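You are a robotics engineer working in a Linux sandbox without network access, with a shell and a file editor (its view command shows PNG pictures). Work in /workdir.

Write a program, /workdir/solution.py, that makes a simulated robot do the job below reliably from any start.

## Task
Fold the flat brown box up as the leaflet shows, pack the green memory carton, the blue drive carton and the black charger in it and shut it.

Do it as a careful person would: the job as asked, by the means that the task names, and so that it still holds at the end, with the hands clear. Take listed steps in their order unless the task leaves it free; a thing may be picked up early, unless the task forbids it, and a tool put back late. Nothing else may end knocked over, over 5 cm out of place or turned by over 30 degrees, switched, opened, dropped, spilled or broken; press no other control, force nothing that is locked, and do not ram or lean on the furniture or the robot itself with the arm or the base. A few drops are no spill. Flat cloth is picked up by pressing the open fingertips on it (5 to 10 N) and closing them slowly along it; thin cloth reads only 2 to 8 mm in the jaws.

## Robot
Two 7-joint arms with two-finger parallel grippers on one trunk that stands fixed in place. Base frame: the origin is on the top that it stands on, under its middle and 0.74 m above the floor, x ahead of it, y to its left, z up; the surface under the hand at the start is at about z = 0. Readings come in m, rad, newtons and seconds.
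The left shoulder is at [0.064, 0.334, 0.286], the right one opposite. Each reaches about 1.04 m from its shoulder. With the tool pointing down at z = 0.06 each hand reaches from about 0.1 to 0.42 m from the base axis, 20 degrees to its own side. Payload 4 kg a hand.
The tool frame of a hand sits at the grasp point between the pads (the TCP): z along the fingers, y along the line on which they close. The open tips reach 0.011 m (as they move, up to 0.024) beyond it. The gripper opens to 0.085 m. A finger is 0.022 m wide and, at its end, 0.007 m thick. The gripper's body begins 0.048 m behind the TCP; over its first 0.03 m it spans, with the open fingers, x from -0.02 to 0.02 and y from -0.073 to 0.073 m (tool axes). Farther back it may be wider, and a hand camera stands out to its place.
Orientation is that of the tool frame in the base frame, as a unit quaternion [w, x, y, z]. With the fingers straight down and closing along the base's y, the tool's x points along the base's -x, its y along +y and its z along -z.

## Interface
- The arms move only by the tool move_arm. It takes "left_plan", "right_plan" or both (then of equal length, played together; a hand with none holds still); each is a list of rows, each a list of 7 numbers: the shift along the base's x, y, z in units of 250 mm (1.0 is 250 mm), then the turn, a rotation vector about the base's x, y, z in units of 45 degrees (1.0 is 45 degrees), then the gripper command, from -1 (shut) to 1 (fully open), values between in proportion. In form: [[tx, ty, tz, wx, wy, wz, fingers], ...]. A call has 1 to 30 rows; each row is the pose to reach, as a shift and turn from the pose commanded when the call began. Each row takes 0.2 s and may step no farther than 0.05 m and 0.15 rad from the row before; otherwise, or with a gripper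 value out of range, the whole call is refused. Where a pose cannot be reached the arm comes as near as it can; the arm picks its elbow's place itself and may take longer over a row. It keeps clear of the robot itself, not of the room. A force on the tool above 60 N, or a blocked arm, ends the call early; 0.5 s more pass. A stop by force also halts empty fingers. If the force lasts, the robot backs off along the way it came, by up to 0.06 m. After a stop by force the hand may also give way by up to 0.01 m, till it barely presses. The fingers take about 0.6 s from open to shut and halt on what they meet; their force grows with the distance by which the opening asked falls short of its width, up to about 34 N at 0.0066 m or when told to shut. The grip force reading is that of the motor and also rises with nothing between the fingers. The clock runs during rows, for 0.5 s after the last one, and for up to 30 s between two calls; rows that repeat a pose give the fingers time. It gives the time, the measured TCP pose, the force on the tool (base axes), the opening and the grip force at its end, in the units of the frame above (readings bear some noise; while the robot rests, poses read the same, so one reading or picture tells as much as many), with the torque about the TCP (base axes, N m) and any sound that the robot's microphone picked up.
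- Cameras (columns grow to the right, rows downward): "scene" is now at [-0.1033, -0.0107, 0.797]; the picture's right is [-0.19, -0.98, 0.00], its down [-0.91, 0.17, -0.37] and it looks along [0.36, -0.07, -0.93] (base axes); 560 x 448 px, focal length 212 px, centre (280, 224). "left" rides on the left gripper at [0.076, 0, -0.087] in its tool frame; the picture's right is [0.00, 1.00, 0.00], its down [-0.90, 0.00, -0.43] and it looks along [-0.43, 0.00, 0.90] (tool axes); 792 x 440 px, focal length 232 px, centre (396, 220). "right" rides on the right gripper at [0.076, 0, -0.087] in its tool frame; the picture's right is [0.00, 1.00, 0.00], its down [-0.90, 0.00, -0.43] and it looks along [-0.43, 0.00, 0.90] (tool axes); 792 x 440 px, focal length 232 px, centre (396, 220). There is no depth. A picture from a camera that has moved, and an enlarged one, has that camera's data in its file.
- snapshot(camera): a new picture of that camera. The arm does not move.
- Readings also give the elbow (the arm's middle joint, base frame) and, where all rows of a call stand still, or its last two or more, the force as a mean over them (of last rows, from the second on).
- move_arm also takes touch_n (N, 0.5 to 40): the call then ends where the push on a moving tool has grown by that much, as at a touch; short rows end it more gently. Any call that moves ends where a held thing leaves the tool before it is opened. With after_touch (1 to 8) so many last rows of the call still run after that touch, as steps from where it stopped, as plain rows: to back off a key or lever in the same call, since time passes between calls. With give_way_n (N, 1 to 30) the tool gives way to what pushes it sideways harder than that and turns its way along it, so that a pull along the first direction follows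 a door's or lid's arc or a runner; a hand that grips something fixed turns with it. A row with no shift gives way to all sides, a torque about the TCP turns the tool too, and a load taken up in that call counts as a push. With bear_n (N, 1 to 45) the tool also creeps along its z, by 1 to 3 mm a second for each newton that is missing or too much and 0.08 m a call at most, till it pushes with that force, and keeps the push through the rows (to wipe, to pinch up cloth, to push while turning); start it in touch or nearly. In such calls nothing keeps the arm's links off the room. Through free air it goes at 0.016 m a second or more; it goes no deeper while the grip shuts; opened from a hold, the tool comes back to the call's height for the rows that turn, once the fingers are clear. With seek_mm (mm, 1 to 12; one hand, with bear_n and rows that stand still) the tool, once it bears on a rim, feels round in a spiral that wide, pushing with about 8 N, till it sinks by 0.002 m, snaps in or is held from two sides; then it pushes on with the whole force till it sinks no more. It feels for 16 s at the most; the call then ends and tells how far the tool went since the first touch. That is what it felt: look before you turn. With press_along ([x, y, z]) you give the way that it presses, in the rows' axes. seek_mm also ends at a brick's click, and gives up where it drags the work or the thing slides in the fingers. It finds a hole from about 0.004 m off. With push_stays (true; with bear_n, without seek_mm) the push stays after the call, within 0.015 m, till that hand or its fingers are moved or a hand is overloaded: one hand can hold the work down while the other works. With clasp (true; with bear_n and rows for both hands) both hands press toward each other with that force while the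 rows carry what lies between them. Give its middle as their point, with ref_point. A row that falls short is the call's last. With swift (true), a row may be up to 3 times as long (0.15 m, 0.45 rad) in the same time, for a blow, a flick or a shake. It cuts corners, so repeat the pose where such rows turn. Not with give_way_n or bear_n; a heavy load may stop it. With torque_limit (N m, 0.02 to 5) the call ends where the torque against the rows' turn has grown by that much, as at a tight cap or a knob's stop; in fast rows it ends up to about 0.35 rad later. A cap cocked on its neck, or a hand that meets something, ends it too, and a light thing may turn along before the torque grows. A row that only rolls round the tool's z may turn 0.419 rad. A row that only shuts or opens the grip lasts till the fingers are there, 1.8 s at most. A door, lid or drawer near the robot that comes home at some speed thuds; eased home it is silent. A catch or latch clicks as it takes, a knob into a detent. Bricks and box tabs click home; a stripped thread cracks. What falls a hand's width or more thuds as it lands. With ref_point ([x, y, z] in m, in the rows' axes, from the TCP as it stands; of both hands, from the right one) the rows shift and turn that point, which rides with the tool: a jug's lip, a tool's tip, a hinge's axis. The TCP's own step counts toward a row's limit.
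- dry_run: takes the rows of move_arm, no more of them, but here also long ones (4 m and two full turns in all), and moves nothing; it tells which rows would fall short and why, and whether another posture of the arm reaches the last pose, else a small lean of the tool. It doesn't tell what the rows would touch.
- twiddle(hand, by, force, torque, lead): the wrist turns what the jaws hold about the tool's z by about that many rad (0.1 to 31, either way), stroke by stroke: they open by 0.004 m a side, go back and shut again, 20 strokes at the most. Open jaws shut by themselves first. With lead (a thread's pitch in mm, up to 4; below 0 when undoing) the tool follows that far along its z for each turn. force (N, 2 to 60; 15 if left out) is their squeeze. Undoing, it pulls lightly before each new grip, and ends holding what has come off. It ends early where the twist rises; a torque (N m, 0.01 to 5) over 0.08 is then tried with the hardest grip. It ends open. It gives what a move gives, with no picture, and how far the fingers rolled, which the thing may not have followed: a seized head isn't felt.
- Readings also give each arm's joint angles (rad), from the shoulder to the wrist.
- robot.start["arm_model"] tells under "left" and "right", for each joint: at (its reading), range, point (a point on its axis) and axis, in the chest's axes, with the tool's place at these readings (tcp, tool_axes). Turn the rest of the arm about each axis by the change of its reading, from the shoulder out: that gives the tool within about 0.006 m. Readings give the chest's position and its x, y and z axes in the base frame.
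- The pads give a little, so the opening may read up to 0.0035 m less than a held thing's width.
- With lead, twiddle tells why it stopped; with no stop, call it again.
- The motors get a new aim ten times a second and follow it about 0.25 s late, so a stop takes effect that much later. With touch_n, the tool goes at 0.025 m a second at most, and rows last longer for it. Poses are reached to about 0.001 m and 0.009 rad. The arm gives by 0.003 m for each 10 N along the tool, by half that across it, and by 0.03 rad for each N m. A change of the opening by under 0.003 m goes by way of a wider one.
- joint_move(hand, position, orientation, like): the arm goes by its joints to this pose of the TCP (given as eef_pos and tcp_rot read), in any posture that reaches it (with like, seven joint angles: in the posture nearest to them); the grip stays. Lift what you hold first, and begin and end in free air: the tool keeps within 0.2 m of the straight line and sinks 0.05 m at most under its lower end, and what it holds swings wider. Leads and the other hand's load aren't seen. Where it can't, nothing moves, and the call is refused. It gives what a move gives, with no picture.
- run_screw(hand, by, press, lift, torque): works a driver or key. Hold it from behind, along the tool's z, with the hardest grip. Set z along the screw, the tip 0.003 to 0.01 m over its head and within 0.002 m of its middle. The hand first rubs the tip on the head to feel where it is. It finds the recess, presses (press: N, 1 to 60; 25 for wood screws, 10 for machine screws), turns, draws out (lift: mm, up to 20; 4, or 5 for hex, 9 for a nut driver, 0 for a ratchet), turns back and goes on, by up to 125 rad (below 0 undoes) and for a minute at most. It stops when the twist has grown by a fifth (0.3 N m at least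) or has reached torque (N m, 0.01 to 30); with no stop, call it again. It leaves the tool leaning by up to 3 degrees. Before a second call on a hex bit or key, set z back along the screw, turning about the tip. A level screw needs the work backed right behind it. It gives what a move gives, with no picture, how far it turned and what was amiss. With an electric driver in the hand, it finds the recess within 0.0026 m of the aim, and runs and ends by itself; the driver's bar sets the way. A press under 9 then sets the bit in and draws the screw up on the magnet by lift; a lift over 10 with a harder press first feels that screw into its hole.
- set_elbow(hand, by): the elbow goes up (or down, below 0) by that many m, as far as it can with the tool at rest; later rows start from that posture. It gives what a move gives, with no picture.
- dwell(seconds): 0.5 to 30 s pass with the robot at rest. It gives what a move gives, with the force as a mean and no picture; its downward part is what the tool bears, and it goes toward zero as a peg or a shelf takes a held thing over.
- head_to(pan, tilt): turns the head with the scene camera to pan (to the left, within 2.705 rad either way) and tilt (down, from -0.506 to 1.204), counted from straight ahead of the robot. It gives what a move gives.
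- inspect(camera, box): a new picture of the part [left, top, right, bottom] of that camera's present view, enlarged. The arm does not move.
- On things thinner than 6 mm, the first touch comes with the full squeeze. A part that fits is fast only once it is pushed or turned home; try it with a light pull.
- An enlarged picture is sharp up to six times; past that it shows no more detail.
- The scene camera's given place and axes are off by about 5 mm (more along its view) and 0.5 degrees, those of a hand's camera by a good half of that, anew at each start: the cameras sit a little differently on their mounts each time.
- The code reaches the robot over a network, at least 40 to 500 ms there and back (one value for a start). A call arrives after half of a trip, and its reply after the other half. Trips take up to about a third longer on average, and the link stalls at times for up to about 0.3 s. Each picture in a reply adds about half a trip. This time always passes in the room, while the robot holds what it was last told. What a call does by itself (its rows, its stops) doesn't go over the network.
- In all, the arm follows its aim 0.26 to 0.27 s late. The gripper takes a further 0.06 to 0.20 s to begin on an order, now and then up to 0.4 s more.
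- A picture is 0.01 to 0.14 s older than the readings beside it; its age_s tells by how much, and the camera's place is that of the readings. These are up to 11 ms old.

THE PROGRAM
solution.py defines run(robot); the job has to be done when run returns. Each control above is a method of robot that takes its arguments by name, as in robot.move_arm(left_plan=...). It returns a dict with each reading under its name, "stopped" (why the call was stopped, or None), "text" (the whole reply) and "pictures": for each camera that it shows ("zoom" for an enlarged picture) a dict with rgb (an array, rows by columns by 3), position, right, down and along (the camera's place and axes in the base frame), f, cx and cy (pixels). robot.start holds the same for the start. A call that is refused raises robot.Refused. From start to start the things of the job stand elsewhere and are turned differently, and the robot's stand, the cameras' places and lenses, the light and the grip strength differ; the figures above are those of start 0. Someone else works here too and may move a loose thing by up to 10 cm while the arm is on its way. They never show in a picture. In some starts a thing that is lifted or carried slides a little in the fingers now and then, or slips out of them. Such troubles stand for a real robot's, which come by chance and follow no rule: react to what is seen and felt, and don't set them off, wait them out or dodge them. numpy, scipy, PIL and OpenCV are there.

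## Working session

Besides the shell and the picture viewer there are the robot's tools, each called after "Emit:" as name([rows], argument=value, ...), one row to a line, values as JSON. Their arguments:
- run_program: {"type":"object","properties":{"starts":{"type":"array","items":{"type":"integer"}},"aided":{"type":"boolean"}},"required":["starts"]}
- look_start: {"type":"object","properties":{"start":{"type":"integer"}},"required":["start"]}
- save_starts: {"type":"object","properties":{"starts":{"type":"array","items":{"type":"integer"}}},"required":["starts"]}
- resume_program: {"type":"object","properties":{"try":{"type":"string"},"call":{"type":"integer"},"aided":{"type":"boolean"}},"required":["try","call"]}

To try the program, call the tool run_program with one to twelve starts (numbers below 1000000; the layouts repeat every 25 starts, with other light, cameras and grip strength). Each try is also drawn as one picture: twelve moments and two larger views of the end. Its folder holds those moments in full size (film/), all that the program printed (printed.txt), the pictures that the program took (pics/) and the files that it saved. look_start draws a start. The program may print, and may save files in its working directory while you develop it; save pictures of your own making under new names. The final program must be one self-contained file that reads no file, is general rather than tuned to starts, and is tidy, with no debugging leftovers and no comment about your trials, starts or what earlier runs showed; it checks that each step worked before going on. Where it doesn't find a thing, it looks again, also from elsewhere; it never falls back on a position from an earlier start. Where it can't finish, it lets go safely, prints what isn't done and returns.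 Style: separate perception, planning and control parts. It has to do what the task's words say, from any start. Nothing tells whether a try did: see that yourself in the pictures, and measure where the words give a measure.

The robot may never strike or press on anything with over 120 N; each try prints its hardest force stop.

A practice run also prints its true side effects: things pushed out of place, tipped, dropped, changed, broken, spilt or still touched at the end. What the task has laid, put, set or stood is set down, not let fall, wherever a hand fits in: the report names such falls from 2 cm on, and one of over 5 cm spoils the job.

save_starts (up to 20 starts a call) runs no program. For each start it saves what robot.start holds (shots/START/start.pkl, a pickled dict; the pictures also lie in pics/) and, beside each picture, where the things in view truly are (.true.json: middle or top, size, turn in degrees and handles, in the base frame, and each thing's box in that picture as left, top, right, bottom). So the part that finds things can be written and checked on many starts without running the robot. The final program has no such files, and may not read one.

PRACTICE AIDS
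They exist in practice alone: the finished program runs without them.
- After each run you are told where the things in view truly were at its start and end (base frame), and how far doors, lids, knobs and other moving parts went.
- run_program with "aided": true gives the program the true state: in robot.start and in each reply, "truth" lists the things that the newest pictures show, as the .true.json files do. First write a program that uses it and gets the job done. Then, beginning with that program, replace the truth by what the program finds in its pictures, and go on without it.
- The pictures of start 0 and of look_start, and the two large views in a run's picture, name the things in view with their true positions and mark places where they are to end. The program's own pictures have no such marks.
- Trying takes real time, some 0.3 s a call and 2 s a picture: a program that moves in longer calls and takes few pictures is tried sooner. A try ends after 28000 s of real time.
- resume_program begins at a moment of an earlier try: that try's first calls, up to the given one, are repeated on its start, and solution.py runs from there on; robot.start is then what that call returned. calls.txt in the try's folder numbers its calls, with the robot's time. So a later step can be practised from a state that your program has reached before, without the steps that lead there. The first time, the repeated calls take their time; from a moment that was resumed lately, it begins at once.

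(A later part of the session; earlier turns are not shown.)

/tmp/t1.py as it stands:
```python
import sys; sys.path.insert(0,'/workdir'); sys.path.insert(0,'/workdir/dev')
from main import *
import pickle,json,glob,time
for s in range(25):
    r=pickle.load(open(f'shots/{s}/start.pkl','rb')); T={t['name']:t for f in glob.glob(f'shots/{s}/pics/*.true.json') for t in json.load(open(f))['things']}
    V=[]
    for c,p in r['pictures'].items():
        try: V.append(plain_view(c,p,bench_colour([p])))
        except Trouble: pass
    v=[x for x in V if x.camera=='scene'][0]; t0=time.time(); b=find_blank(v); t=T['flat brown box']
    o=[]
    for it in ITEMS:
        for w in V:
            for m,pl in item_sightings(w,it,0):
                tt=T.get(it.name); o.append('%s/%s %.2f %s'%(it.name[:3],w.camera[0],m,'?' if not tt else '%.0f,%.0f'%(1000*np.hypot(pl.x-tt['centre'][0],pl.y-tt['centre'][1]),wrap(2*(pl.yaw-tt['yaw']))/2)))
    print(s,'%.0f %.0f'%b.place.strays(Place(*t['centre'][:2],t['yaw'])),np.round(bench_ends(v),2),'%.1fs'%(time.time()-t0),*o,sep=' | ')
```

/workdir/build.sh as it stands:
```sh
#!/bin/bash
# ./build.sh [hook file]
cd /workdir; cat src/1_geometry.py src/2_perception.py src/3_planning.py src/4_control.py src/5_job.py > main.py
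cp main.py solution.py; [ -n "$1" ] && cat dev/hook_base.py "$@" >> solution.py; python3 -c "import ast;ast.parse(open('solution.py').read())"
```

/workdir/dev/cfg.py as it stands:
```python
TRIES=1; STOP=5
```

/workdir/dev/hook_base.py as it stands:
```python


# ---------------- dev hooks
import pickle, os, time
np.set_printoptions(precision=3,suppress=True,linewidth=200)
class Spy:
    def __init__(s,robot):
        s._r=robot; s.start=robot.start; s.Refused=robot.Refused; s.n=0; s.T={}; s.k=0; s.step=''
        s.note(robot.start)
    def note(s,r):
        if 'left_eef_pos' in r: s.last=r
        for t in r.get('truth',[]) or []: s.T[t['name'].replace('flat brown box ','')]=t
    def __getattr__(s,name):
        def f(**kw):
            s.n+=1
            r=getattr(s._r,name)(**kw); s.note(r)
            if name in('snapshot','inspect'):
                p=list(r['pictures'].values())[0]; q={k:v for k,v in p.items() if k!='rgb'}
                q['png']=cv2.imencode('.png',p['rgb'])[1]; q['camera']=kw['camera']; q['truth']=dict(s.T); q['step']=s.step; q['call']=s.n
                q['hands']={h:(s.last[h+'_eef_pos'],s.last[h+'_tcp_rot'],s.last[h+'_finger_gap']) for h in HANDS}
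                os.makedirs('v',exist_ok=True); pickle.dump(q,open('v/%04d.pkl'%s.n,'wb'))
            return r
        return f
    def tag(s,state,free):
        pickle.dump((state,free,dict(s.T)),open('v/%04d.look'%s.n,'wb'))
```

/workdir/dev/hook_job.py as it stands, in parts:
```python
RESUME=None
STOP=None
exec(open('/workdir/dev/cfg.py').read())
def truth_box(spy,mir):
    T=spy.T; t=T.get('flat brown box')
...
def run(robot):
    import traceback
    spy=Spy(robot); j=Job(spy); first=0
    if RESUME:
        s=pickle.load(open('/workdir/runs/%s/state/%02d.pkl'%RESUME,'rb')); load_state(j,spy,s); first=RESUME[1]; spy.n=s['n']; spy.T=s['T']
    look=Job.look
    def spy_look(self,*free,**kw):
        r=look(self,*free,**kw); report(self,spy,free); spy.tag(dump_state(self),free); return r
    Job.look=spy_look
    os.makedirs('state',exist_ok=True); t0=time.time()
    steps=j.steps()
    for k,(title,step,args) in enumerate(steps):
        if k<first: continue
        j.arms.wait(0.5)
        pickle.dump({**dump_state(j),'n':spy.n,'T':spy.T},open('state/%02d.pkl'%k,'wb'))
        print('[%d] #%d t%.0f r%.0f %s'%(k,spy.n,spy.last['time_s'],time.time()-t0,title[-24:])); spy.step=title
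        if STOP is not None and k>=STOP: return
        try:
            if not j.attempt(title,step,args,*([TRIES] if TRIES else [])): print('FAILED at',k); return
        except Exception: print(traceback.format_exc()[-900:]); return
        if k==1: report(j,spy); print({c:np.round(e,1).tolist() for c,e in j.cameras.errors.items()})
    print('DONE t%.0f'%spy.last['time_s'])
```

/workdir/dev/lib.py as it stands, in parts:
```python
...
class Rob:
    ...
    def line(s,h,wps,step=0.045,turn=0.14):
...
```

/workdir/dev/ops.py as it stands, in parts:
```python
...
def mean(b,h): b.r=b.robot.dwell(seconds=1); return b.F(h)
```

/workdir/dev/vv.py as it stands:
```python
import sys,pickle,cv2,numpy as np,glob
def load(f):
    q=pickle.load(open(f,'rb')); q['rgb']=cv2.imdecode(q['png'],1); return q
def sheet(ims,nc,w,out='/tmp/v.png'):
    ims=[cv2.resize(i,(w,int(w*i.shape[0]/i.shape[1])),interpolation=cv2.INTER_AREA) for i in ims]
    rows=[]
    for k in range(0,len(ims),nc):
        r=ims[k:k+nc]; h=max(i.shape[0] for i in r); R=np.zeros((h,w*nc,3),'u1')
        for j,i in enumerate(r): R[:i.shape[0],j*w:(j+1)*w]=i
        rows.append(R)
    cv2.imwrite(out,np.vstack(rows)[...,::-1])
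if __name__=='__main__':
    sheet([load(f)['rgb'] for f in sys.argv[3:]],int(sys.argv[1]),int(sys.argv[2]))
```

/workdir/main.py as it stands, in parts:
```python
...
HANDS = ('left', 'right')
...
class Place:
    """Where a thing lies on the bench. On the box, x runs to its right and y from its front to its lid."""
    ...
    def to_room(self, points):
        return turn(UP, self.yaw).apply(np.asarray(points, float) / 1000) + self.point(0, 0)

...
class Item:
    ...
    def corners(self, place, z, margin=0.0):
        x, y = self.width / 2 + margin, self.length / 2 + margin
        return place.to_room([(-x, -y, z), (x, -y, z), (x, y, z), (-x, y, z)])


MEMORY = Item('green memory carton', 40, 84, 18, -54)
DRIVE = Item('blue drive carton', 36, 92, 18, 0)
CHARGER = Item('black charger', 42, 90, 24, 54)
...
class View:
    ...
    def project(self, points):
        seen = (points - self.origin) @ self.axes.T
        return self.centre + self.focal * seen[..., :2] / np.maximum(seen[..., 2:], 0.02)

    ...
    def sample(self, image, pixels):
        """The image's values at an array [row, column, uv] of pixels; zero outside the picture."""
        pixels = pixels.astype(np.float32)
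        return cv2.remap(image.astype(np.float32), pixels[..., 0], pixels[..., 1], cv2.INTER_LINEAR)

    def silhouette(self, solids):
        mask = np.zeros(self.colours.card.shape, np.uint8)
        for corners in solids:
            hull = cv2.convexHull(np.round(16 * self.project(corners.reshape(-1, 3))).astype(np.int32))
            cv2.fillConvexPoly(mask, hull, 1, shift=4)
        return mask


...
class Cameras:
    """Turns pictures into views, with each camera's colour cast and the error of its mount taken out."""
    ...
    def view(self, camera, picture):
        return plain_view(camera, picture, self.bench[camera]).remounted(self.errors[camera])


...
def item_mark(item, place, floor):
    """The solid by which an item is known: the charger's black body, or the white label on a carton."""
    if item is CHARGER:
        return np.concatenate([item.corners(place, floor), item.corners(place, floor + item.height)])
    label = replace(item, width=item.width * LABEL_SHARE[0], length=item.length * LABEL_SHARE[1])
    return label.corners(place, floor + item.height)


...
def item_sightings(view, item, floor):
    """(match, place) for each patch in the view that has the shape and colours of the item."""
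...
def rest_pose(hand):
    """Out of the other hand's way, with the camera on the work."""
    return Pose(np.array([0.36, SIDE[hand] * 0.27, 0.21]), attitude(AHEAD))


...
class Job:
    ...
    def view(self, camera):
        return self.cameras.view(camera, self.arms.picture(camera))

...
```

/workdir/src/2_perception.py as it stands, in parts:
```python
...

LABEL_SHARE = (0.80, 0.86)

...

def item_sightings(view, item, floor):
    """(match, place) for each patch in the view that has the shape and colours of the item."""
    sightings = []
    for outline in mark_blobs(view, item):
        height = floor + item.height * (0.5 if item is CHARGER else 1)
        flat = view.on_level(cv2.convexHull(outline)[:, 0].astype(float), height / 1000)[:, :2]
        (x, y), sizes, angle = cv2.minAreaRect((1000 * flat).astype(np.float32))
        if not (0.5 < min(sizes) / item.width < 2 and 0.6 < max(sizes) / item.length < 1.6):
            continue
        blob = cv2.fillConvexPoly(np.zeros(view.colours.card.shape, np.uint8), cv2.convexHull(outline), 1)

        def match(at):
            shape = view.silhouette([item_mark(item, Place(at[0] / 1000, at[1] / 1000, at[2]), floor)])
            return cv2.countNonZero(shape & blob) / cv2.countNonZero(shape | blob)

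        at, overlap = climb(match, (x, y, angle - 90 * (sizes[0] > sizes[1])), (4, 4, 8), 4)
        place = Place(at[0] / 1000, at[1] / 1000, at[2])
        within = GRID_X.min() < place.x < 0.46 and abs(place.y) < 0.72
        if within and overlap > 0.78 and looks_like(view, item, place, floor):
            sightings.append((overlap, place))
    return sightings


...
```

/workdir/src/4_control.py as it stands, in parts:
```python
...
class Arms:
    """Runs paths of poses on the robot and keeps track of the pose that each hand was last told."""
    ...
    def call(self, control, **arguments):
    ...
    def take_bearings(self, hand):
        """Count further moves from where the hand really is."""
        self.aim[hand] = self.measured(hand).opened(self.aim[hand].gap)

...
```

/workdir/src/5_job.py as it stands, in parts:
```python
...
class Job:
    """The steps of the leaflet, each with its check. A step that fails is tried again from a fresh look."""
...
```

Emit:
run_program(starts=[7], aided=true)

```text
start 7: the program ran to its end; ended at 48 s after 21 calls; force stops 0; side effects: none; picture: runs/053_start7/film.png
truly, at the start (base frame, m): flat brown box middle [0.209, 0.06, 0.002], turned 96.0 degrees; green memory carton middle [0.183, -0.207, 0.009], turned -156.0 degrees; flat brown box inside top [0.207, 0.06, 0.003], turned 96.0 degrees; blue drive carton middle [0.061, -0.209, 0.009], turned -80.0 degrees; black charger middle [0.19, 0.451, 0.012], turned -146.0 degrees; flat brown box left front ear middle [0.313, -0.053, 0.002], turned to -0.0 degrees (shut 90.0, open 0.0); flat brown box inner wall middle [0.349, 0.075, 0.002], turned to -0.0 degrees (shut 90.0, open 0.0); flat brown box wall top middle [0.324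, 0.072, 0.002], turned to -0.0 degrees (shut 90.0, open 0.0); flat brown box left side middle [0.222, -0.063, 0.002], turned to 0.0 degrees (shut 90.0, open 0.0); flat brown box front wall middle [0.298, 0.07, 0.002], turned to -0.0 degrees (shut 90.0, open 0.0); flat brown box right front ear middle [0.287, 0.193, 0.002], turned to -0.0 degrees (shut 90.0, open 0.0)
truly, at the end (base frame, m): flat brown box middle [0.209, 0.06, 0.002], turned 96.0 degrees; green memory carton middle [0.183, -0.207, 0.009], turned -156.0 degrees; flat brown box inside top [0.207, 0.06, 0.003], turned 96.0 degrees; blue drive carton middle [0.061, -0.209, 0.009], turned -80.0 degrees; black charger middle [0.19, 0.451, 0.012], turned -146.0 degrees; flat brown box right front ear middle [0.287, 0.193, 0.002], turned to -0.0 degrees (shut 90.0, open 0.0); flat brown box right side middle [0.196, 0.184, 0.002], turned to 0.0 degrees (shut 90.0, open 0.0); flat brown box inner wall middle [0.349, 0.075, 0.002], turned to -0.0 degrees (shut 90.0, open 0.0); flat brown box wall top middle [0.324, 0.072, 0.002], turned to -0.0 degrees (shut 90.0, open 0.0); flat brown box front wall middle [0.298, 0.07, 0.002], turned to -0.0 degrees (shut 90.0, open 0.0); flat brown box left front ear middle [0.313, -0.053, 0.002], turned to -0.0 degrees (shut 90.0, open 0.0); screw rack middle [0.19, -0.455, 0.007], turned 90.0 degrees; flat brown box left side middle [0.222, -0.063, 0.002], turned to 0.0 degrees (shut 90.0, open 0.0); flat brown box right back ear middle [0.108, 0.174, 0.002], turned to 0.0 degrees (shut 90.0, open 0.0); flat brown box left back ear middle [0.134, -0.072, 0.002], turned to 0.0 degrees (shut 90.0, open 0.0); flat brown box back wall middle [0.12, 0.051, 0.002], turned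 to -0.0 degrees (shut 90.0, open 0.0)
truly, parts that move: flat brown box left front ear turns from 90 (shut) to 0 (open) degrees: -0 at the start, -0 to -0 on the way, -0 at the end; flat brown box inner wall turns from 90 (shut) to 0 (open) degrees: -0 at the start, -0 to -0 on the way, -0 at the end; flat brown box wall top turns from 90 (shut) to 0 (open) degrees: -0 at the start, -0 to -0 on the way, -0 at the end; flat brown box left side turns from 90 (shut) to 0 (open) degrees: 0 at the start, 0 to 0 on the way, 0 at the end; flat brown box front wall turns from 90 (shut) to 0 (open) degrees: -0 at the start, -0 to -0 on the way, -0 at the end; flat brown box right front ear turns from 90 (shut) to 0 (open) degrees: -0 at the start, -0 to -0 on the way, -0 at the end; flat brown box right side turns from 90 (shut) to 0 (open) degrees: 0 at the start, 0 to 0 on the way, 0 at the end; flat brown box right back ear turns from 90 (shut) to 0 (open) degrees: 0 at the start, 0 to 0 on the way, 0 at the end
[0] #1 t1 r1 look round
[1] #5 t10 r8 find the flat box
  #14 look (208,60,96.0) err -0.8,-0.5,-0.0
{'left': [-1.5, -2.2, 3.5, -0.0, -0.2, -0.1], 'right': [1.4, 0.6, 3.4, 0.1, -0.2, -0.0], 'scene': [0.5, 7.2, 6.8, 0.3, 0.1, 0.1]}
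[2] #15 t26 r26 g the blank within reach
bring the blank within reach: the black charger has moved
FAILED at 2
```

```bash
cd /workdir && ls runs/053_start7/v && python3 dev/vv.py 3 620 $(ls runs/053_start7/v/*.pkl | tail -6)
```

```text
0004.pkl
0006.pkl
0007.pkl
0008.pkl
0010.pkl
0013.pkl
0017.pkl
```

View /tmp/v.png

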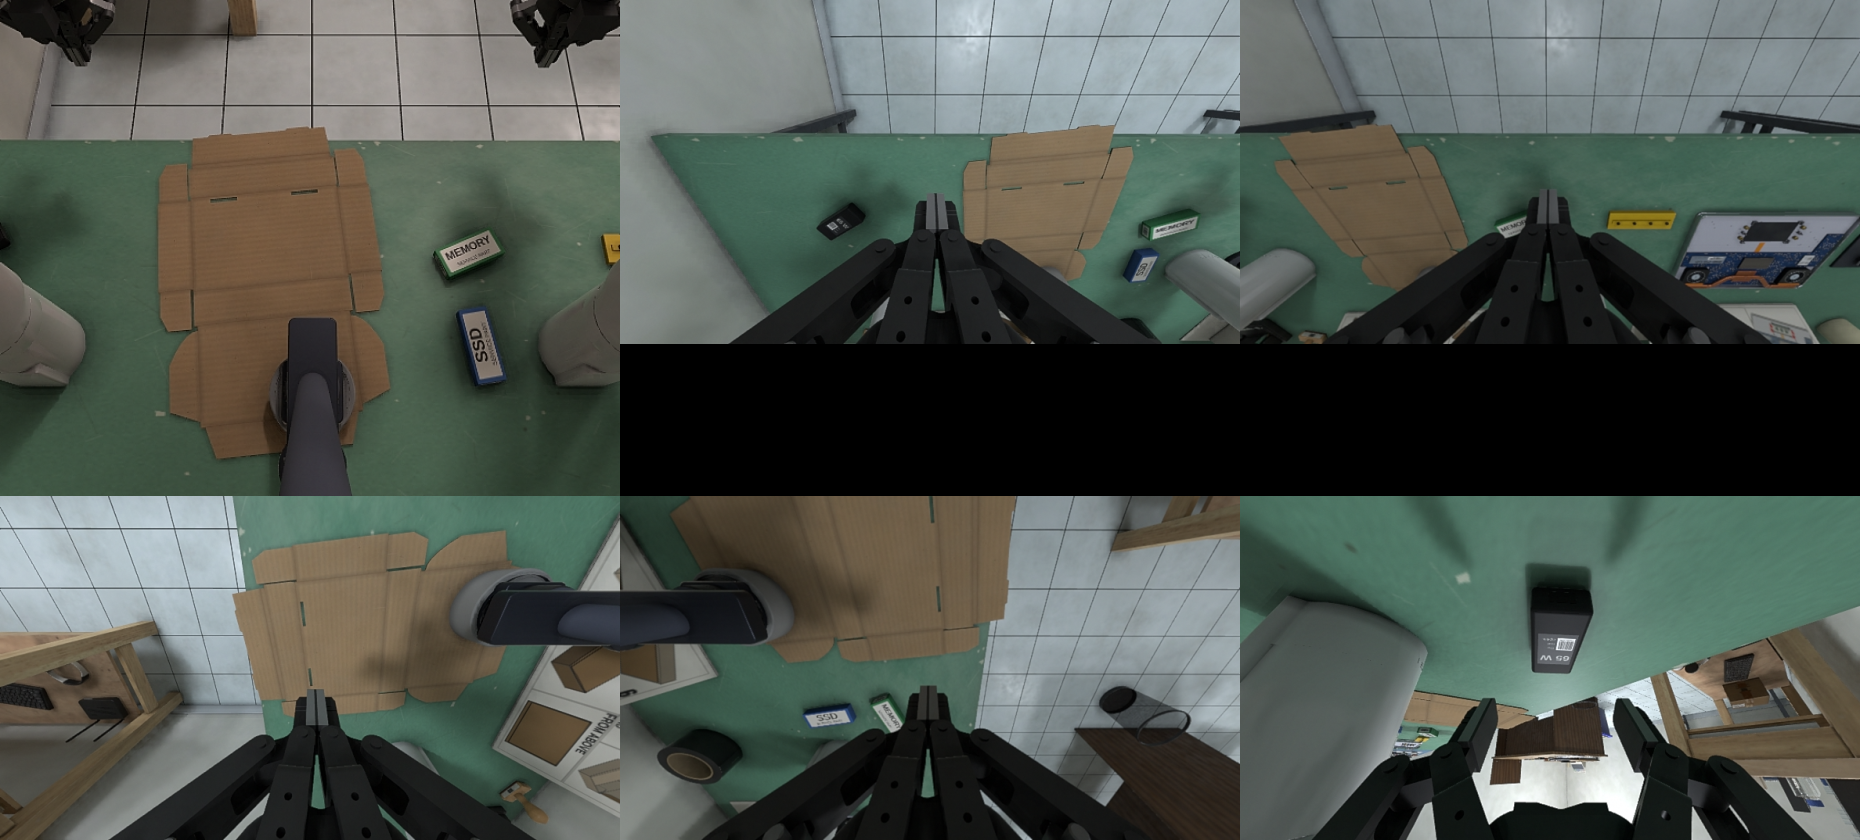

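```bash
cd /workdir && cat > /tmp/t2.py <<'E'
import sys; sys.path.insert(0,'/workdir'); sys.path.insert(0,'/workdir/dev')
from main import *
import vv,glob,pickle
st=pickle.load(open('runs/053_start7/state/02.pkl','rb')); C=Cameras.__new__(Cameras); C.bench,C.errors=st['cam']; print(C.bench)
ims=[]
for f in ('0007','0017'):
    p=vv.load(f'runs/053_start7/v/{f}.pkl'); v=C.view(p['camera'],p); t=p['truth']['black charger']; pl=Place(*t['centre'][:2],t['yaw'])
    print(item_sightings(v,CHARGER,0),pl,p['hands']['left'])
    px=v.project(item_mark(CHARGER,pl,0)); c=px.mean(0).astype(int); 
    sil=v.silhouette([item_mark(CHARGER,pl,0)])>0
    print(np.percentile(v.colours.level[sil],[10,50,90]),np.percentile(v.colours.redness[sil],[10,50,90]),np.percentile(v.colours.blueness[sil],[10,50,90]))
    k=70; sl=np.s_[c[1]-k:c[1]+k,c[0]-k:c[0]+k]
    im=cv2.resize(p['rgb'][sl],None,fx=4,fy=4,interpolation=cv2.INTER_CUBIC); im=(255*(im/255)**.6).astype('u1')
    for q in px: cv2.circle(im,tuple(((q-c+k+.5)*4).astype(int)),3,(255,0,0),-1)
    ims.append(im); col=v.colours
    ims.append(cv2.resize(np.dstack([np.clip(col.redness*400+50,0,255),np.clip(col.level*200,0,255),np.clip(col.blueness*400+50,0,255)]).astype('u1')[sl],None,fx=4,fy=4,interpolation=0))
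vv.sheet(ims,4,420)
E
python3 /tmp/t2.py
```

```text
{'left': array([106.05644   ,  -0.38618857,  -0.15502687], dtype=float32), 'right': array([92.913635  , -0.3749727 , -0.16336223], dtype=float32), 'scene': array([84.655945  , -0.2622725 , -0.22308679], dtype=float32)}
[(0.8185890257558791, Place(x=np.float64(0.18581193542480468), y=np.float64(0.4531993713378906), yaw=np.float64(38.46949768066406)))] Place(x=0.19, y=0.451, yaw=-146.0) ([0.3599, 0.2697, 0.2109], [-0.002, 1.0, 0.0, -0.001], 0.0005)
[0.15487697 0.26648618 0.72399207] [0.01933368 0.26497552 0.34177013] [0.01988408 0.21795705 0.26518945]
[(0.8092007056588411, Place(x=np.float64(0.19725224304199218), y=np.float64(0.44348678588867185), yaw=np.float64(36.05781936645508)))] Place(x=0.19, y=0.451, yaw=-146.0) ([0.1793, 0.4629, 0.0867], [0.279, 0.415, 0.856, -0.134], 0.0781)
[0.09496752 0.55270347 1.21763331] [0.05452535 0.333194   0.35669815] [0.03462498 0.2439421  0.26737627]
```

View /tmp/v.png

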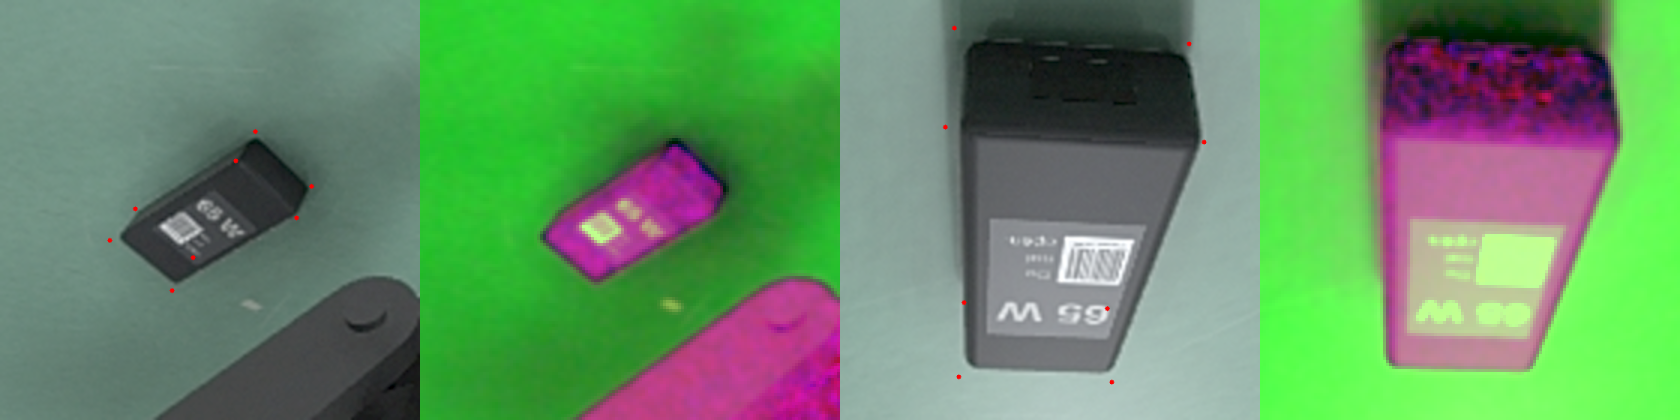

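```bash
cd /workdir && cat > /tmp/t3.py <<'E'
import sys; sys.path.insert(0,'/workdir'); sys.path.insert(0,'/workdir/dev')
from main import *
import vv,glob,pickle
st=pickle.load(open('runs/053_start7/state/02.pkl','rb')); C=Cameras.__new__(Cameras); C.bench,C.errors=st['cam']
ims=[]
for f,it in (('0006',MEMORY),('0007',MEMORY),('0006',DRIVE),('0013',DRIVE),('0007',CHARGER),('0017',CHARGER)):
    p=vv.load(f'runs/053_start7/v/{f}.pkl'); v=C.view(p['camera'],p); t=p['truth'][it.name]; pl=Place(*t['centre'][:2],t['yaw'])
    X,Y=np.meshgrid(np.arange(-30,30,.2),np.arange(55,-55,-.2)); P=pl.to_room(np.dstack([X,Y,0*X+it.height]).reshape(-1,3)).reshape(*X.shape,3)
    im=v.sample(p['rgb'],v.project(P)); im=(255*(im/255)**.6).astype('u1')
    for y in range(-50,51,10): cv2.line(im,(0,int((55-y)*5)),(12 if y else 30,int((55-y)*5)),(255,0,0))
    for x in range(-20,21,10): cv2.line(im,(int((30+x)*5),0),(int((30+x)*5),12),(255,0,0))
    ims.append(im)
vv.sheet(ims,6,260)
E
python3 /tmp/t3.py
```

```text
(no output)
```

View /tmp/v.png

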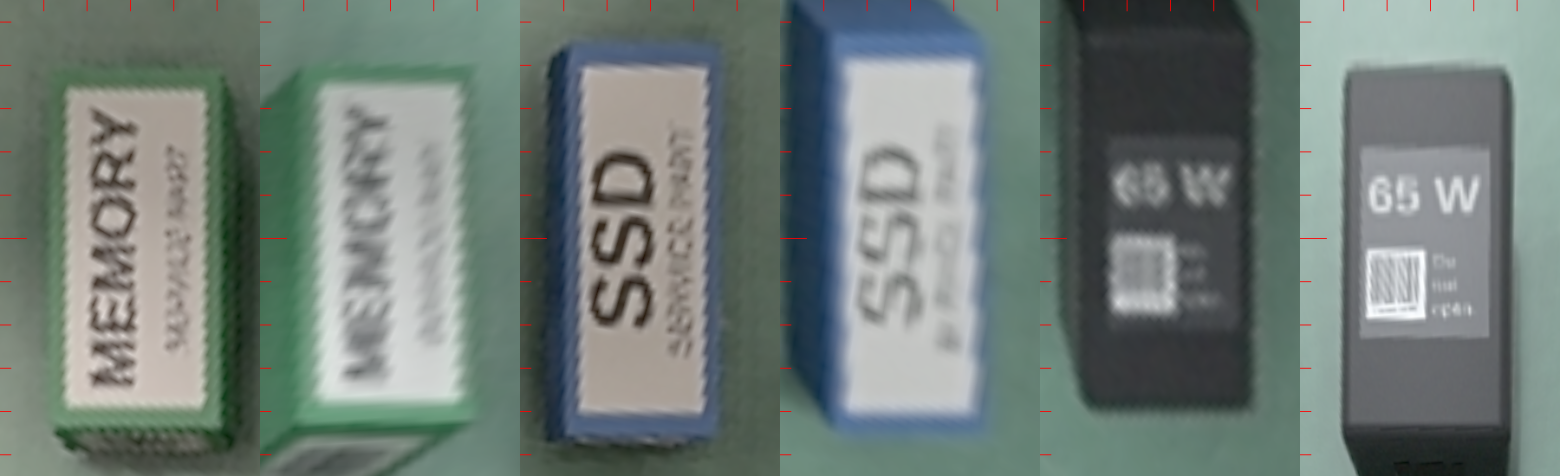

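```bash
cd /workdir && python3 - <<'E'
p='src/2_perception.py'; s=open(p).read()
a=s.index("LABEL_SHARE = (0.80, 0.86)"); b=s.index("def item_sightings")
s=s[:a]+'''LABEL_SHARE = (0.81, 0.88)


def item_mark(item, place, floor):
    """The solid by which an item is known: the charger's rounded black body, or the white label on a carton."""
    if item is CHARGER:
        return np.concatenate([item.corners(place, floor + z, margin=-1.2) for z in (1, item.height - 1)])
    label = replace(item, width=item.width * LABEL_SHARE[0], length=item.length * LABEL_SHARE[1])
    return label.corners(place, floor + item.height)


def mark_blobs(view, item):
    """Outlines of the patches that have the colour of the item's mark."""
    colours = view.colours
    if item is CHARGER:
        grey = (colours.redness > 0.14) & (colours.blueness > 0.06) | (colours.level < 0.17)
        masks = [cv2.morphologyEx((grey & (colours.level < level)).astype(np.uint8), cv2.MORPH_OPEN,
                                  np.ones((3, 3), np.uint8)) for level in (0.6, 1.1)]
    else:
        white = (np.abs(colours.redness - 0.34) < 0.16) & (np.abs(colours.blueness - 0.18) < 0.12)
        masks = [(white & (colours.level > 0.75)).astype(np.uint8)]
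    return [outline for mask in masks for outline in cv2.findContours(mask, cv2.RETR_LIST, cv2.CHAIN_APPROX_NONE)[0]
            if len(outline) > 30]


def looks_like(view, item, place, floor):
    """Whether the item's top looks right: a carton's coloured rim, or the charger's bar code between plain ends."""
    colours, top = view.colours, floor + item.height
    if item is CHARGER:
        x, y = np.meshgrid(np.arange(-14, 15, 2), np.arange(-38, 39, 2))
        spots = place.to_room(np.column_stack([x.ravel(), y.ravel(), np.full(x.size, top)]))
        level = view.sample(colours.level, view.project(spots).reshape(*x.shape, 2))
        ends, middle = level[np.abs(y) > 27], level[np.abs(y) < 20]
        body = np.median(ends)
        return body < 1 and np.percentile(middle, 93) > max(1.45 * body, body + 0.2, 1.25 * np.percentile(ends, 95))
    rim = (view.silhouette([item.corners(place, top)]) > view.silhouette([item_mark(item, place, floor)]))
    if not rim.any():
        return False
    blueness, redness = np.median(colours.blueness[rim]), np.median(colours.redness[rim])
    return blueness > 0.3 if item is DRIVE else blueness < 0.15 and redness < 0.2


'''+s[b:]
open(p,'w').write(s)
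E
./build.sh dev/hook_job.py; python3 /tmp/t2.py | grep Place | cut -c1-230; python3 /tmp/t1.py
```

```text
[(0.9070609535304768, Place(x=np.float64(0.18874098205566406), y=np.float64(0.4497423400878906), yaw=np.float64(36.045005798339844))), (0.9070609535304768, Place(x=np.float64(0.18874098205566406), y=np.float64(0.4497423400878906),
[(0.8832377310388783, Place(x=np.float64(0.19007550048828126), y=np.float64(0.4522671203613281), yaw=np.float64(34.801551818847656))), (0.8791585686521093, Place(x=np.float64(0.18927288818359375), y=np.float64(0.45293560791015625)
0 | 8 0 | [-0.74  0.8 ] | 3.0s | gre/s 0.97 8,1 | blu/l 0.92 5,0
1 | 11 0 | [-0.44  0.8 ] | 2.9s | blu/r 0.91 2,2 | bla/r 0.95 2,-0 | bla/r 0.93 3,-1
2 | 7 1 | [-0.69  0.74] | 2.6s | gre/s 0.91 9,-2 | gre/r 0.98 3,0 | blu/s 0.91 7,0 | bla/r 0.92 1,-2 | bla/r 0.92 1,-2 | bla/l 0.99 6,-0 | bla/l 0.99 6,-0
3 | 9 0 | [-0.8   0.58] | 2.2s | gre/s 0.93 8,-0
4 | 6 1 | [-0.8  0.6] | 3.0s | gre/s 0.86 4,0 | blu/s 0.87 4,-1
5 | 12 2 | [-0.64  0.8 ] | 3.3s | gre/s 0.95 6,-0 | blu/s 0.93 8,1 | bla/s 0.82 16,-5 | bla/s 0.83 14,1 | bla/r 0.93 4,1 | bla/r 0.93 4,1 | bla/l 0.86 3,-2 | bla/l 0.96 3,-0
6 | 1 0 | [-0.8   0.59] | 2.4s | gre/l 0.98 5,-0 | blu/s 0.93 3,2 | bla/s 0.79 5,-1 | bla/l 0.94 4,0 | bla/l 0.94 4,0
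7 | 2 0 | [-0.8   0.74] | 2.4s | gre/s 0.92 3,0 | blu/s 0.89 3,-1
8 | 6 1 | [-0.75  0.8 ] | 2.7s | gre/s 0.90 5,-1
9 | 7 1 | [-0.7   0.74] | 2.2s | gre/s 0.89 6,3 | blu/s 0.91 8,-0
10 | 4 1 | [-0.8   0.59] | 2.4s | gre/s 0.92 6,-1 | gre/r 0.98 5,0 | blu/s 0.94 7,-1
11 | 9 1 | [-0.66  0.8 ] | 4.4s | gre/s 0.97 3,5 | blu/r 0.89 3,1 | blu/l 0.91 2,0 | bla/l 0.99 6,0 | bla/l 0.99 6,0
12 | 14 1 | [-0.8   0.59] | 2.3s | gre/s 0.93 11,1 | blu/s 0.85 11,1 | bla/s 0.78 10,-1 | bla/s 0.78 9,-1 | bla/l 0.96 6,-1 | bla/l 0.96 6,-1
13 | 4 1 | [-0.8   0.74] | 2.5s | gre/s 0.89 7,-3 | gre/r 0.98 4,0 | blu/s 0.89 8,-1 | bla/r 0.91 9,0 | bla/r 0.91 9,0
14 | 8 1 | [-0.8   0.59] | 2.7s | gre/s 0.87 10,7 | gre/r 0.94 3,1
15 | 10 2 | [-0.8   0.58] | 2.2s | gre/s 0.98 11,1 | gre/r 0.95 3,-0 | gre/l 0.97 5,1
16 | 12 2 | [-0.8   0.59] | 2.2s | gre/s 0.94 12,0 | blu/s 0.91 13,1 | bla/s 0.80 13,-4 | bla/s 0.80 13,-4
17 | 6 1 | [-0.8   0.63] | 2.4s | gre/s 0.92 9,2 | blu/s 0.89 8,2 | bla/l 0.97 4,0 | bla/l 0.97 4,0
18 | 4 1 | [-0.64  0.8 ] | 2.7s | gre/s 0.92 4,-2
19 | 4 1 | [-0.8   0.63] | 2.7s | gre/s 0.93 2,-2 | blu/r 0.98 2,-0
20 | 11 1 | [-0.54  0.8 ] | 3.0s | gre/s 0.92 14,0 | gre/r 0.97 3,1 | gre/l 0.98 2,1 | blu/s 0.89 12,-0 | blu/r 0.90 4,1 | blu/l 0.91 3,1 | bla/s 0.84 6,3
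21 | 5 2 | [-0.8  0.6] | 2.4s | gre/s 0.89 4,-2 | gre/r 0.97 3,-1 | blu/s 0.91 2,1 | bla/s 0.80 6,2 | bla/s 0.80 6,2
22 | 7 1 | [-0.8   0.58] | 2.4s | gre/s 0.87 3,-1 | gre/r 0.98 2,-1 | gre/l 0.84 4,-0 | blu/s 0.90 3,1
23 | 8 1 | [-0.8   0.59] | 2.7s | gre/s 0.91 12,2 | gre/r 0.95 5,-1 | blu/s 0.88 13,-0 | bla/s 0.80 5,0
24 | 9 2 | [-0.72  0.64] | 2.3s | gre/s 0.95 10,1 | blu/s 0.84 7,-0
```

```bash
cd /workdir && cat > r.sh <<'E'
#!/bin/bash
# ./r.sh RUN STEP [STOP] [TRIES] : build for a resume; prints the call number.   ./r.sh - 0 STOP TRIES : from the start
cd /workdir
if [ "$1" = "-" ]; then echo "RESUME=None; STOP=${3:-None}; TRIES=${4:-1}" > dev/cfg.py
else R=$(basename $(ls -d runs/$1*|head -1)); echo "RESUME=('$R',$2); STOP=${3:-None}; TRIES=${4:-1}" > dev/cfg.py
python3 -c "import pickle;print('$R call',pickle.load(open('runs/$R/state/%02d.pkl'%$2,'rb'))['n'])"; fi
./build.sh dev/hook_job.py
E
chmod +x r.sh; ./r.sh 053 2 5; head -16 runs/053_start7/calls.txt | cut -c1-100 | tail -4
```

```text
053_start7 call 15
13 20.1 s snapshot
14 23.6 s move_arm
15 26.3 s dwell
16 34.5 s move_arm
```

Emit:
resume_program(try="053_start7", call=15, aided=true)

```text
start 7: the program ran to its end; ended at 213 s after 109 calls; force stops 0; side effects: none; picture: runs/054_start7/film.png
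truly, at the start (base frame, m): flat brown box middle [0.209, 0.06, 0.002], turned 96.0 degrees; green memory carton middle [0.183, -0.207, 0.009], turned -156.0 degrees; flat brown box inside top [0.207, 0.06, 0.003], turned 96.0 degrees; blue drive carton middle [0.061, -0.209, 0.009], turned -80.0 degrees; black charger middle [0.19, 0.451, 0.012], turned -146.0 degrees; flat brown box left front ear middle [0.313, -0.053, 0.002], turned to -0.0 degrees (shut 90.0, open 0.0); flat brown box inner wall middle [0.349, 0.075, 0.002], turned to -0.0 degrees (shut 90.0, open 0.0); flat brown box wall top middle [0.324, 0.072, 0.002], turned to -0.0 degrees (shut 90.0, open 0.0); flat brown box left side middle [0.222, -0.063, 0.002], turned to 0.0 degrees (shut 90.0, open 0.0); flat brown box front wall middle [0.298, 0.07, 0.002], turned to -0.0 degrees (shut 90.0, open 0.0); flat brown box right front ear middle [0.287, 0.193, 0.002], turned to -0.0 degrees (shut 90.0, open 0.0)
truly, at the end (base frame, m): flat brown box middle [0.236, 0.002, 0.002], turned 90.0 degrees; green memory carton middle [0.3, -0.377, 0.009], turned 90.0 degrees; flat brown box inside top [0.234, 0.002, 0.003], turned 90.0 degrees; blue drive carton middle [0.309, -0.443, 0.009], turned -95.0 degrees; black charger middle [0.299, 0.307, 0.012], turned 90.0 degrees; flat brown box right front ear middle [0.328, 0.107, 0.024], turned to -0.8 degrees (shut 90.0, open 0.0); flat brown box left front ear middle [0.327, -0.104, 0.024], turned to -0.8 degrees (shut 90.0, open 0.0); flat brown box right side middle [0.236, 0.107, 0.024], turned to 81.2 degrees (shut 90.0, open 0.0); flat brown box left side middle [0.235, -0.104, 0.024], turned to 79.7 degrees (shut 90.0, open 0.0); screw rack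 middle [0.19, -0.455, 0.007], turned 90.0 degrees; flat brown box right back ear middle [0.148, 0.108, 0.024], turned to -0.8 degrees (shut 90.0, open 0.0); flat brown box left back ear middle [0.147, -0.103, 0.024], turned to -0.8 degrees (shut 90.0, open 0.0); flat brown box wall top middle [0.351, 0.001, 0.002], turned to -0.0 degrees (shut 90.0, open 0.0); flat brown box inner wall middle [0.376, 0.001, 0.002], turned to -0.0 degrees (shut 90.0, open 0.0); flat brown box front wall middle [0.325, 0.002, 0.002], turned to 0.1 degrees (shut 90.0, open 0.0); screwdriver stand middle [0.07, -0.44, 0.023], turned 90.0 degrees
truly, parts that move: flat brown box left front ear turns from 90 (shut) to 0 (open) degrees: -0 at the start, -0.8 to 0.1 on the way, -0.8 at the end; flat brown box inner wall turns from 90 (shut) to 0 (open) degrees: -0 at the start, -0 to -0 on the way, -0 at the end; flat brown box wall top turns from 90 (shut) to 0 (open) degrees: -0 at the start, -0 to -0 on the way, -0 at the end; flat brown box left side turns from 90 (shut) to 0 (open) degrees: 0 at the start, 0 to 134.6 on the way, 79.7 at the end; flat brown box front wall turns from 90 (shut) to 0 (open) degrees: -0 at the start, -0 to 0.1 on the way, 0.1 at the end; flat brown box right front ear turns from 90 (shut) to 0 (open) degrees: -0 at the start, -5.5 to -0 on the way, -0.8 at the end; flat brown box right side turns from 90 (shut) to 0 (open) degrees: 0 at the start, 0 to 137.1 on the way, 81.2 at the end; flat brown box right back ear turns from 90 (shut) to 0 (open) degrees: 0 at the start, -5.5 to 0.1 on the way, -0.8 at the end
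[2] #16 t27 r1 g the blank within reach
  #19 look (208,60,95.9) err -0.6,-0.5,-0.1
  #32 look (208,59,95.9) err -0.6,-0.5,-0.1
  #45 look (208,59,95.9) err -0.7,-0.6,-0.1
  #58 look (208,59,95.9) err -0.6,-0.5,-0.1
  #71 look (235,1,89.6) err -1.0,-0.6,-0.4
[3] #72 t117 r101 fold up the right side
  #97 look (235,1,89.7) err -0.9,-0.7,-0.3 rs 82/81
[4] #98 t165 r158 fold up the left side
  #123 look (235,1,89.6) err -1.1,-0.6,-0.4 ls 81/80
[5] #124 t213 r214 d in the right front ear
```

```bash
cd /workdir && ./r.sh 054 5; tail -2 runs/054_start7/calls.txt; head -3 runs/054_start7/calls.txt
```

```text
054_start7 call 124
123 211.1 s snapshot
124 212.8 s dwell
1 1.1 s dwell
2 7.1 s move_arm
3 8.3 s head_to
```

Emit:
resume_program(try="054_start7", call=124, aided=true)

```text
start 7: the program ran to its end; ended at 256 s after 25 calls; force stops 0; side effects: none; picture: runs/055_start7/film.png
truly, at the start (base frame, m): flat brown box middle [0.209, 0.06, 0.002], turned 96.0 degrees; green memory carton middle [0.183, -0.207, 0.009], turned -156.0 degrees; flat brown box inside top [0.207, 0.06, 0.003], turned 96.0 degrees; blue drive carton middle [0.061, -0.209, 0.009], turned -80.0 degrees; black charger middle [0.19, 0.451, 0.012], turned -146.0 degrees; flat brown box left front ear middle [0.313, -0.053, 0.002], turned to -0.0 degrees (shut 90.0, open 0.0); flat brown box inner wall middle [0.349, 0.075, 0.002], turned to -0.0 degrees (shut 90.0, open 0.0); flat brown box wall top middle [0.324, 0.072, 0.002], turned to -0.0 degrees (shut 90.0, open 0.0); flat brown box left side middle [0.222, -0.063, 0.002], turned to 0.0 degrees (shut 90.0, open 0.0); flat brown box front wall middle [0.298, 0.07, 0.002], turned to -0.0 degrees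 (shut 90.0, open 0.0); flat brown box right front ear middle [0.287, 0.193, 0.002], turned to -0.0 degrees (shut 90.0, open 0.0)
truly, at the end (base frame, m): flat brown box middle [0.215, 0.021, 0.002], turned 86.0 degrees; green memory carton middle [0.299, -0.377, 0.009], turned 90.0 degrees; flat brown box inside top [0.213, 0.021, 0.003], turned 86.0 degrees; blue drive carton middle [0.311, -0.445, 0.009], turned -93.0 degrees; black charger middle [0.299, 0.307, 0.012], turned 91.0 degrees; flat brown box right front ear middle [0.316, 0.138, 0.002], turned to 0.1 degrees (shut 90.0, open 0.0); flat brown box left front ear middle [0.297, -0.11, 0.002], turned to 0.0 degrees (shut 90.0, open 0.0); flat brown box right side middle [0.224, 0.145, 0.002], turned to 0.1 degrees (shut 90.0, open 0.0); flat brown box left side middle [0.206, -0.103, 0.002], turned to 0.1 degrees (shut 90.0, open 0.0); screw rack middle [0.19, -0.455, 0.007], turned 90.0 degrees; flat brown box right back ear middle [0.136, 0.151, 0.002], turned to 0.1 degrees (shut 90.0, open 0.0); flat brown box wall top middle [0.33, 0.012, 0.002], turned to -0.0 degrees (shut 90.0, open 0.0); flat brown box inner wall middle [0.355, 0.01, 0.002], turned to -0.0 degrees (shut 90.0, open 0.0); flat brown box front wall middle [0.304, 0.014, 0.002], turned to 0.1 degrees (shut 90.0, open 0.0); flat brown box left back ear middle [0.117, -0.096, 0.002], turned to 0.1 degrees (shut 90.0, open 0.0); screwdriver stand middle [0.07, -0.44, 0.023], turned 90.0 degrees
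truly, parts that move: flat brown box left front ear turns from 90 (shut) to 0 (open) degrees: -0 at the start, -0 to -0 on the way, 0 at the end; flat brown box inner wall turns from 90 (shut) to 0 (open) degrees: -0 at the start, -0 to -0 on the way, -0 at the end; flat brown box wall top turns from 90 (shut) to 0 (open) degrees: -0 at the start, -0 to -0 on the way, -0 at the end; flat brown box left side turns from 90 (shut) to 0 (open) degrees: 0 at the start, 0 to 0.1 on the way, 0.1 at the end; flat brown box front wall turns from 90 (shut) to 0 (open) degrees: -0 at the start, -0 to 0.1 on the way, 0.1 at the end; flat brown box right front ear turns from 90 (shut) to 0 (open) degrees: -0 at the start, -0 to 0.1 on the way, 0.1 at the end; flat brown box right side turns from 90 (shut) to 0 (open) degrees: 0 at the start, -0.2 to 0.1 on the way, 0.1 at the end; flat brown box right back ear turns from 90 (shut) to 0 (open) degrees: 0 at the start, 0 to 0.1 on the way, 0.1 at the end
[5] #125 t213 r1 d in the right front ear
  #128 look (214,20,85.9) err -0.8,-0.6,-0.1 ls 81/0 rs 82/0 rfe 28/0
  #131 look (214,20,85.8) err -0.9,-0.9,-0.2 ls 81/0 rs 82/0 rfe 28/0
  #143 look (214,20,85.7) err -0.8,-1.0,-0.3 ls -0/0 rs -0/0 rfe 28/0
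fold in the right front ear: the right hand did not get to its place
FAILED at 5
```

View /workdir/runs/055_start7/film.png

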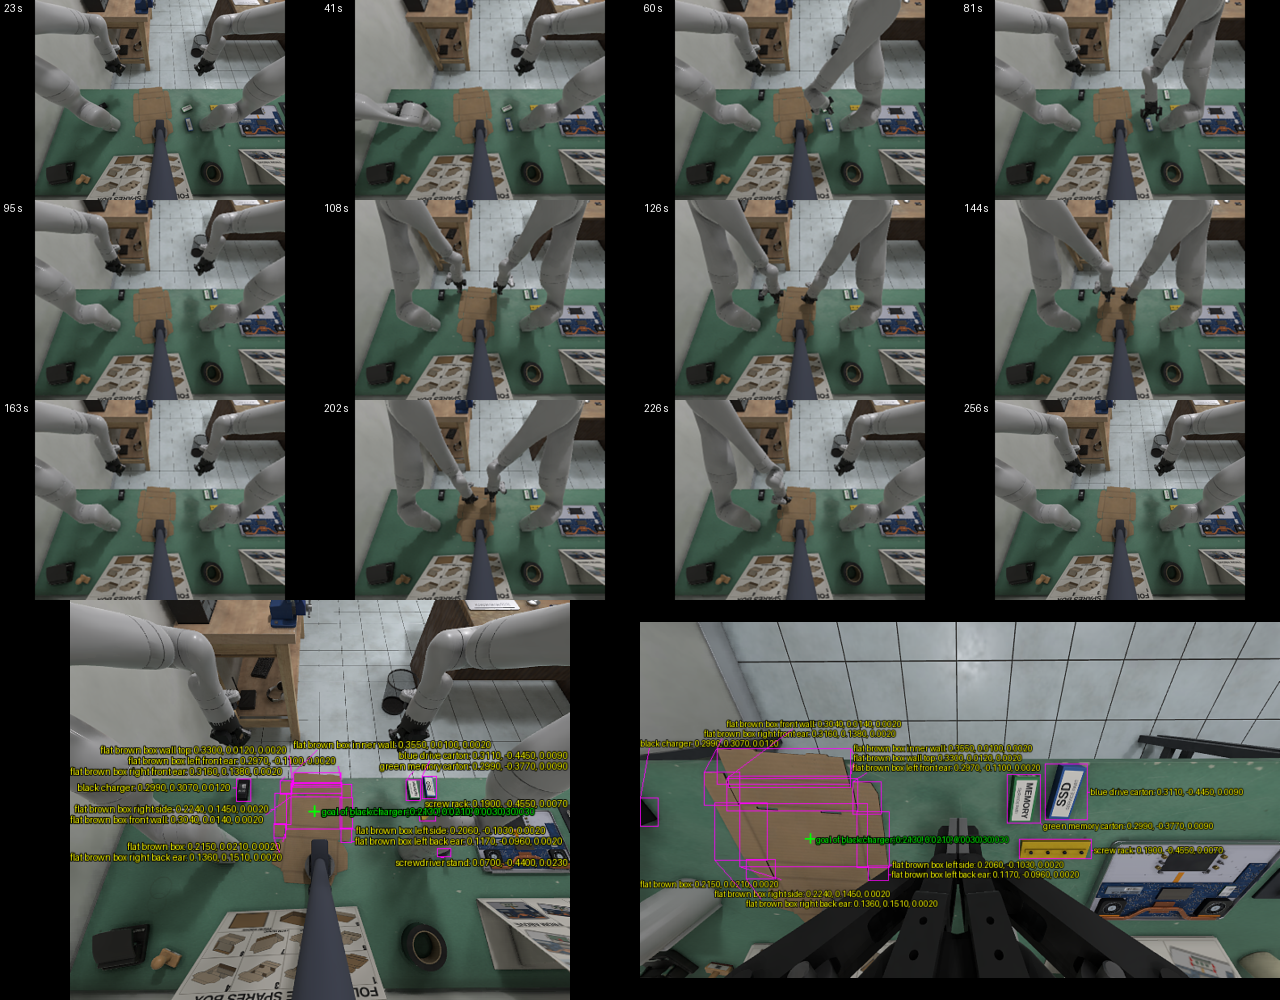

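```bash
cd /workdir && sed -n 56,72p runs/054_start7/calls.txt | tr '\n' ';'; echo; sed -n 56,72p runs/055_start7/calls.txt| tr '\n' ';'; ls runs/055_start7 runs/055_start7/film
```

```text
56 95.9 s inspect;57 96.0 s snapshot;58 96.2 s snapshot;59 102.5 s move_arm;60 102.6 s inspect;61 102.7 s snapshot;62 102.9 s snapshot;63 104.3 s move_arm;64 105.5 s move_arm;65 106.9 s move_arm;66 108.9 s move_arm;67 110.1 s move_arm;68 113.7 s move_arm;69 113.8 s inspect;70 113.9 s snapshot;71 114.1 s snapshot;72 116.9 s dwell;
56 95.0 s inspect;57 95.2 s snapshot;58 95.3 s snapshot;59 101.7 s move_arm;60 101.8 s inspect;61 101.9 s snapshot;62 102.1 s snapshot;63 103.6 s move_arm;64 104.8 s move_arm;65 106.2 s move_arm;66 108.2 s move_arm;67 109.3 s move_arm;68 113.2 s move_arm;69 113.3 s inspect;70 113.4 s snapshot;71 113.6 s snapshot;72 116.4 s dwell;runs/055_start7:
calls.txt
film
film.png
pics
printed.txt
solution.py
state
v

runs/055_start7/film:
00_23s.png
01_41s.png
02_60s.png
03_81s.png
04_95s.png
05_108s.png
06_126s.png
07_144s.png
08_163s.png
09_202s.png
10_226s.png
11_256s.png
```

```bash
cd /workdir && python3 - <<'E'
p='dev/hook_job.py'; s=open(p).read()
s=s.replace("    Job.look=spy_look\n","""    Job.look=spy_look
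    rest=Arms.go_to_rest
    def abs_rest(self,height):
        away=[h for h in HANDS if np.linalg.norm(self.aim[h].pos-rest_pose(h).pos)>0.005]; rest(self,height)
        for h in away:
            pose=rest_pose(h); x,y,z,w=pose.rot.as_quat().tolist()
            self.call('joint_move',hand=h,position=pose.pos.tolist(),orientation=[w,x,y,z],like=list(map(float,self.reading[h+'_joint angles']))); self.take_bearings(h)
    if ABS: Arms.go_to_rest=abs_rest
""").replace("STOP=None\n","STOP=None\nABS=True\n")
open(p,'w').write(s)
E
./r.sh - 0 None 2
```

```text
(no output)
```

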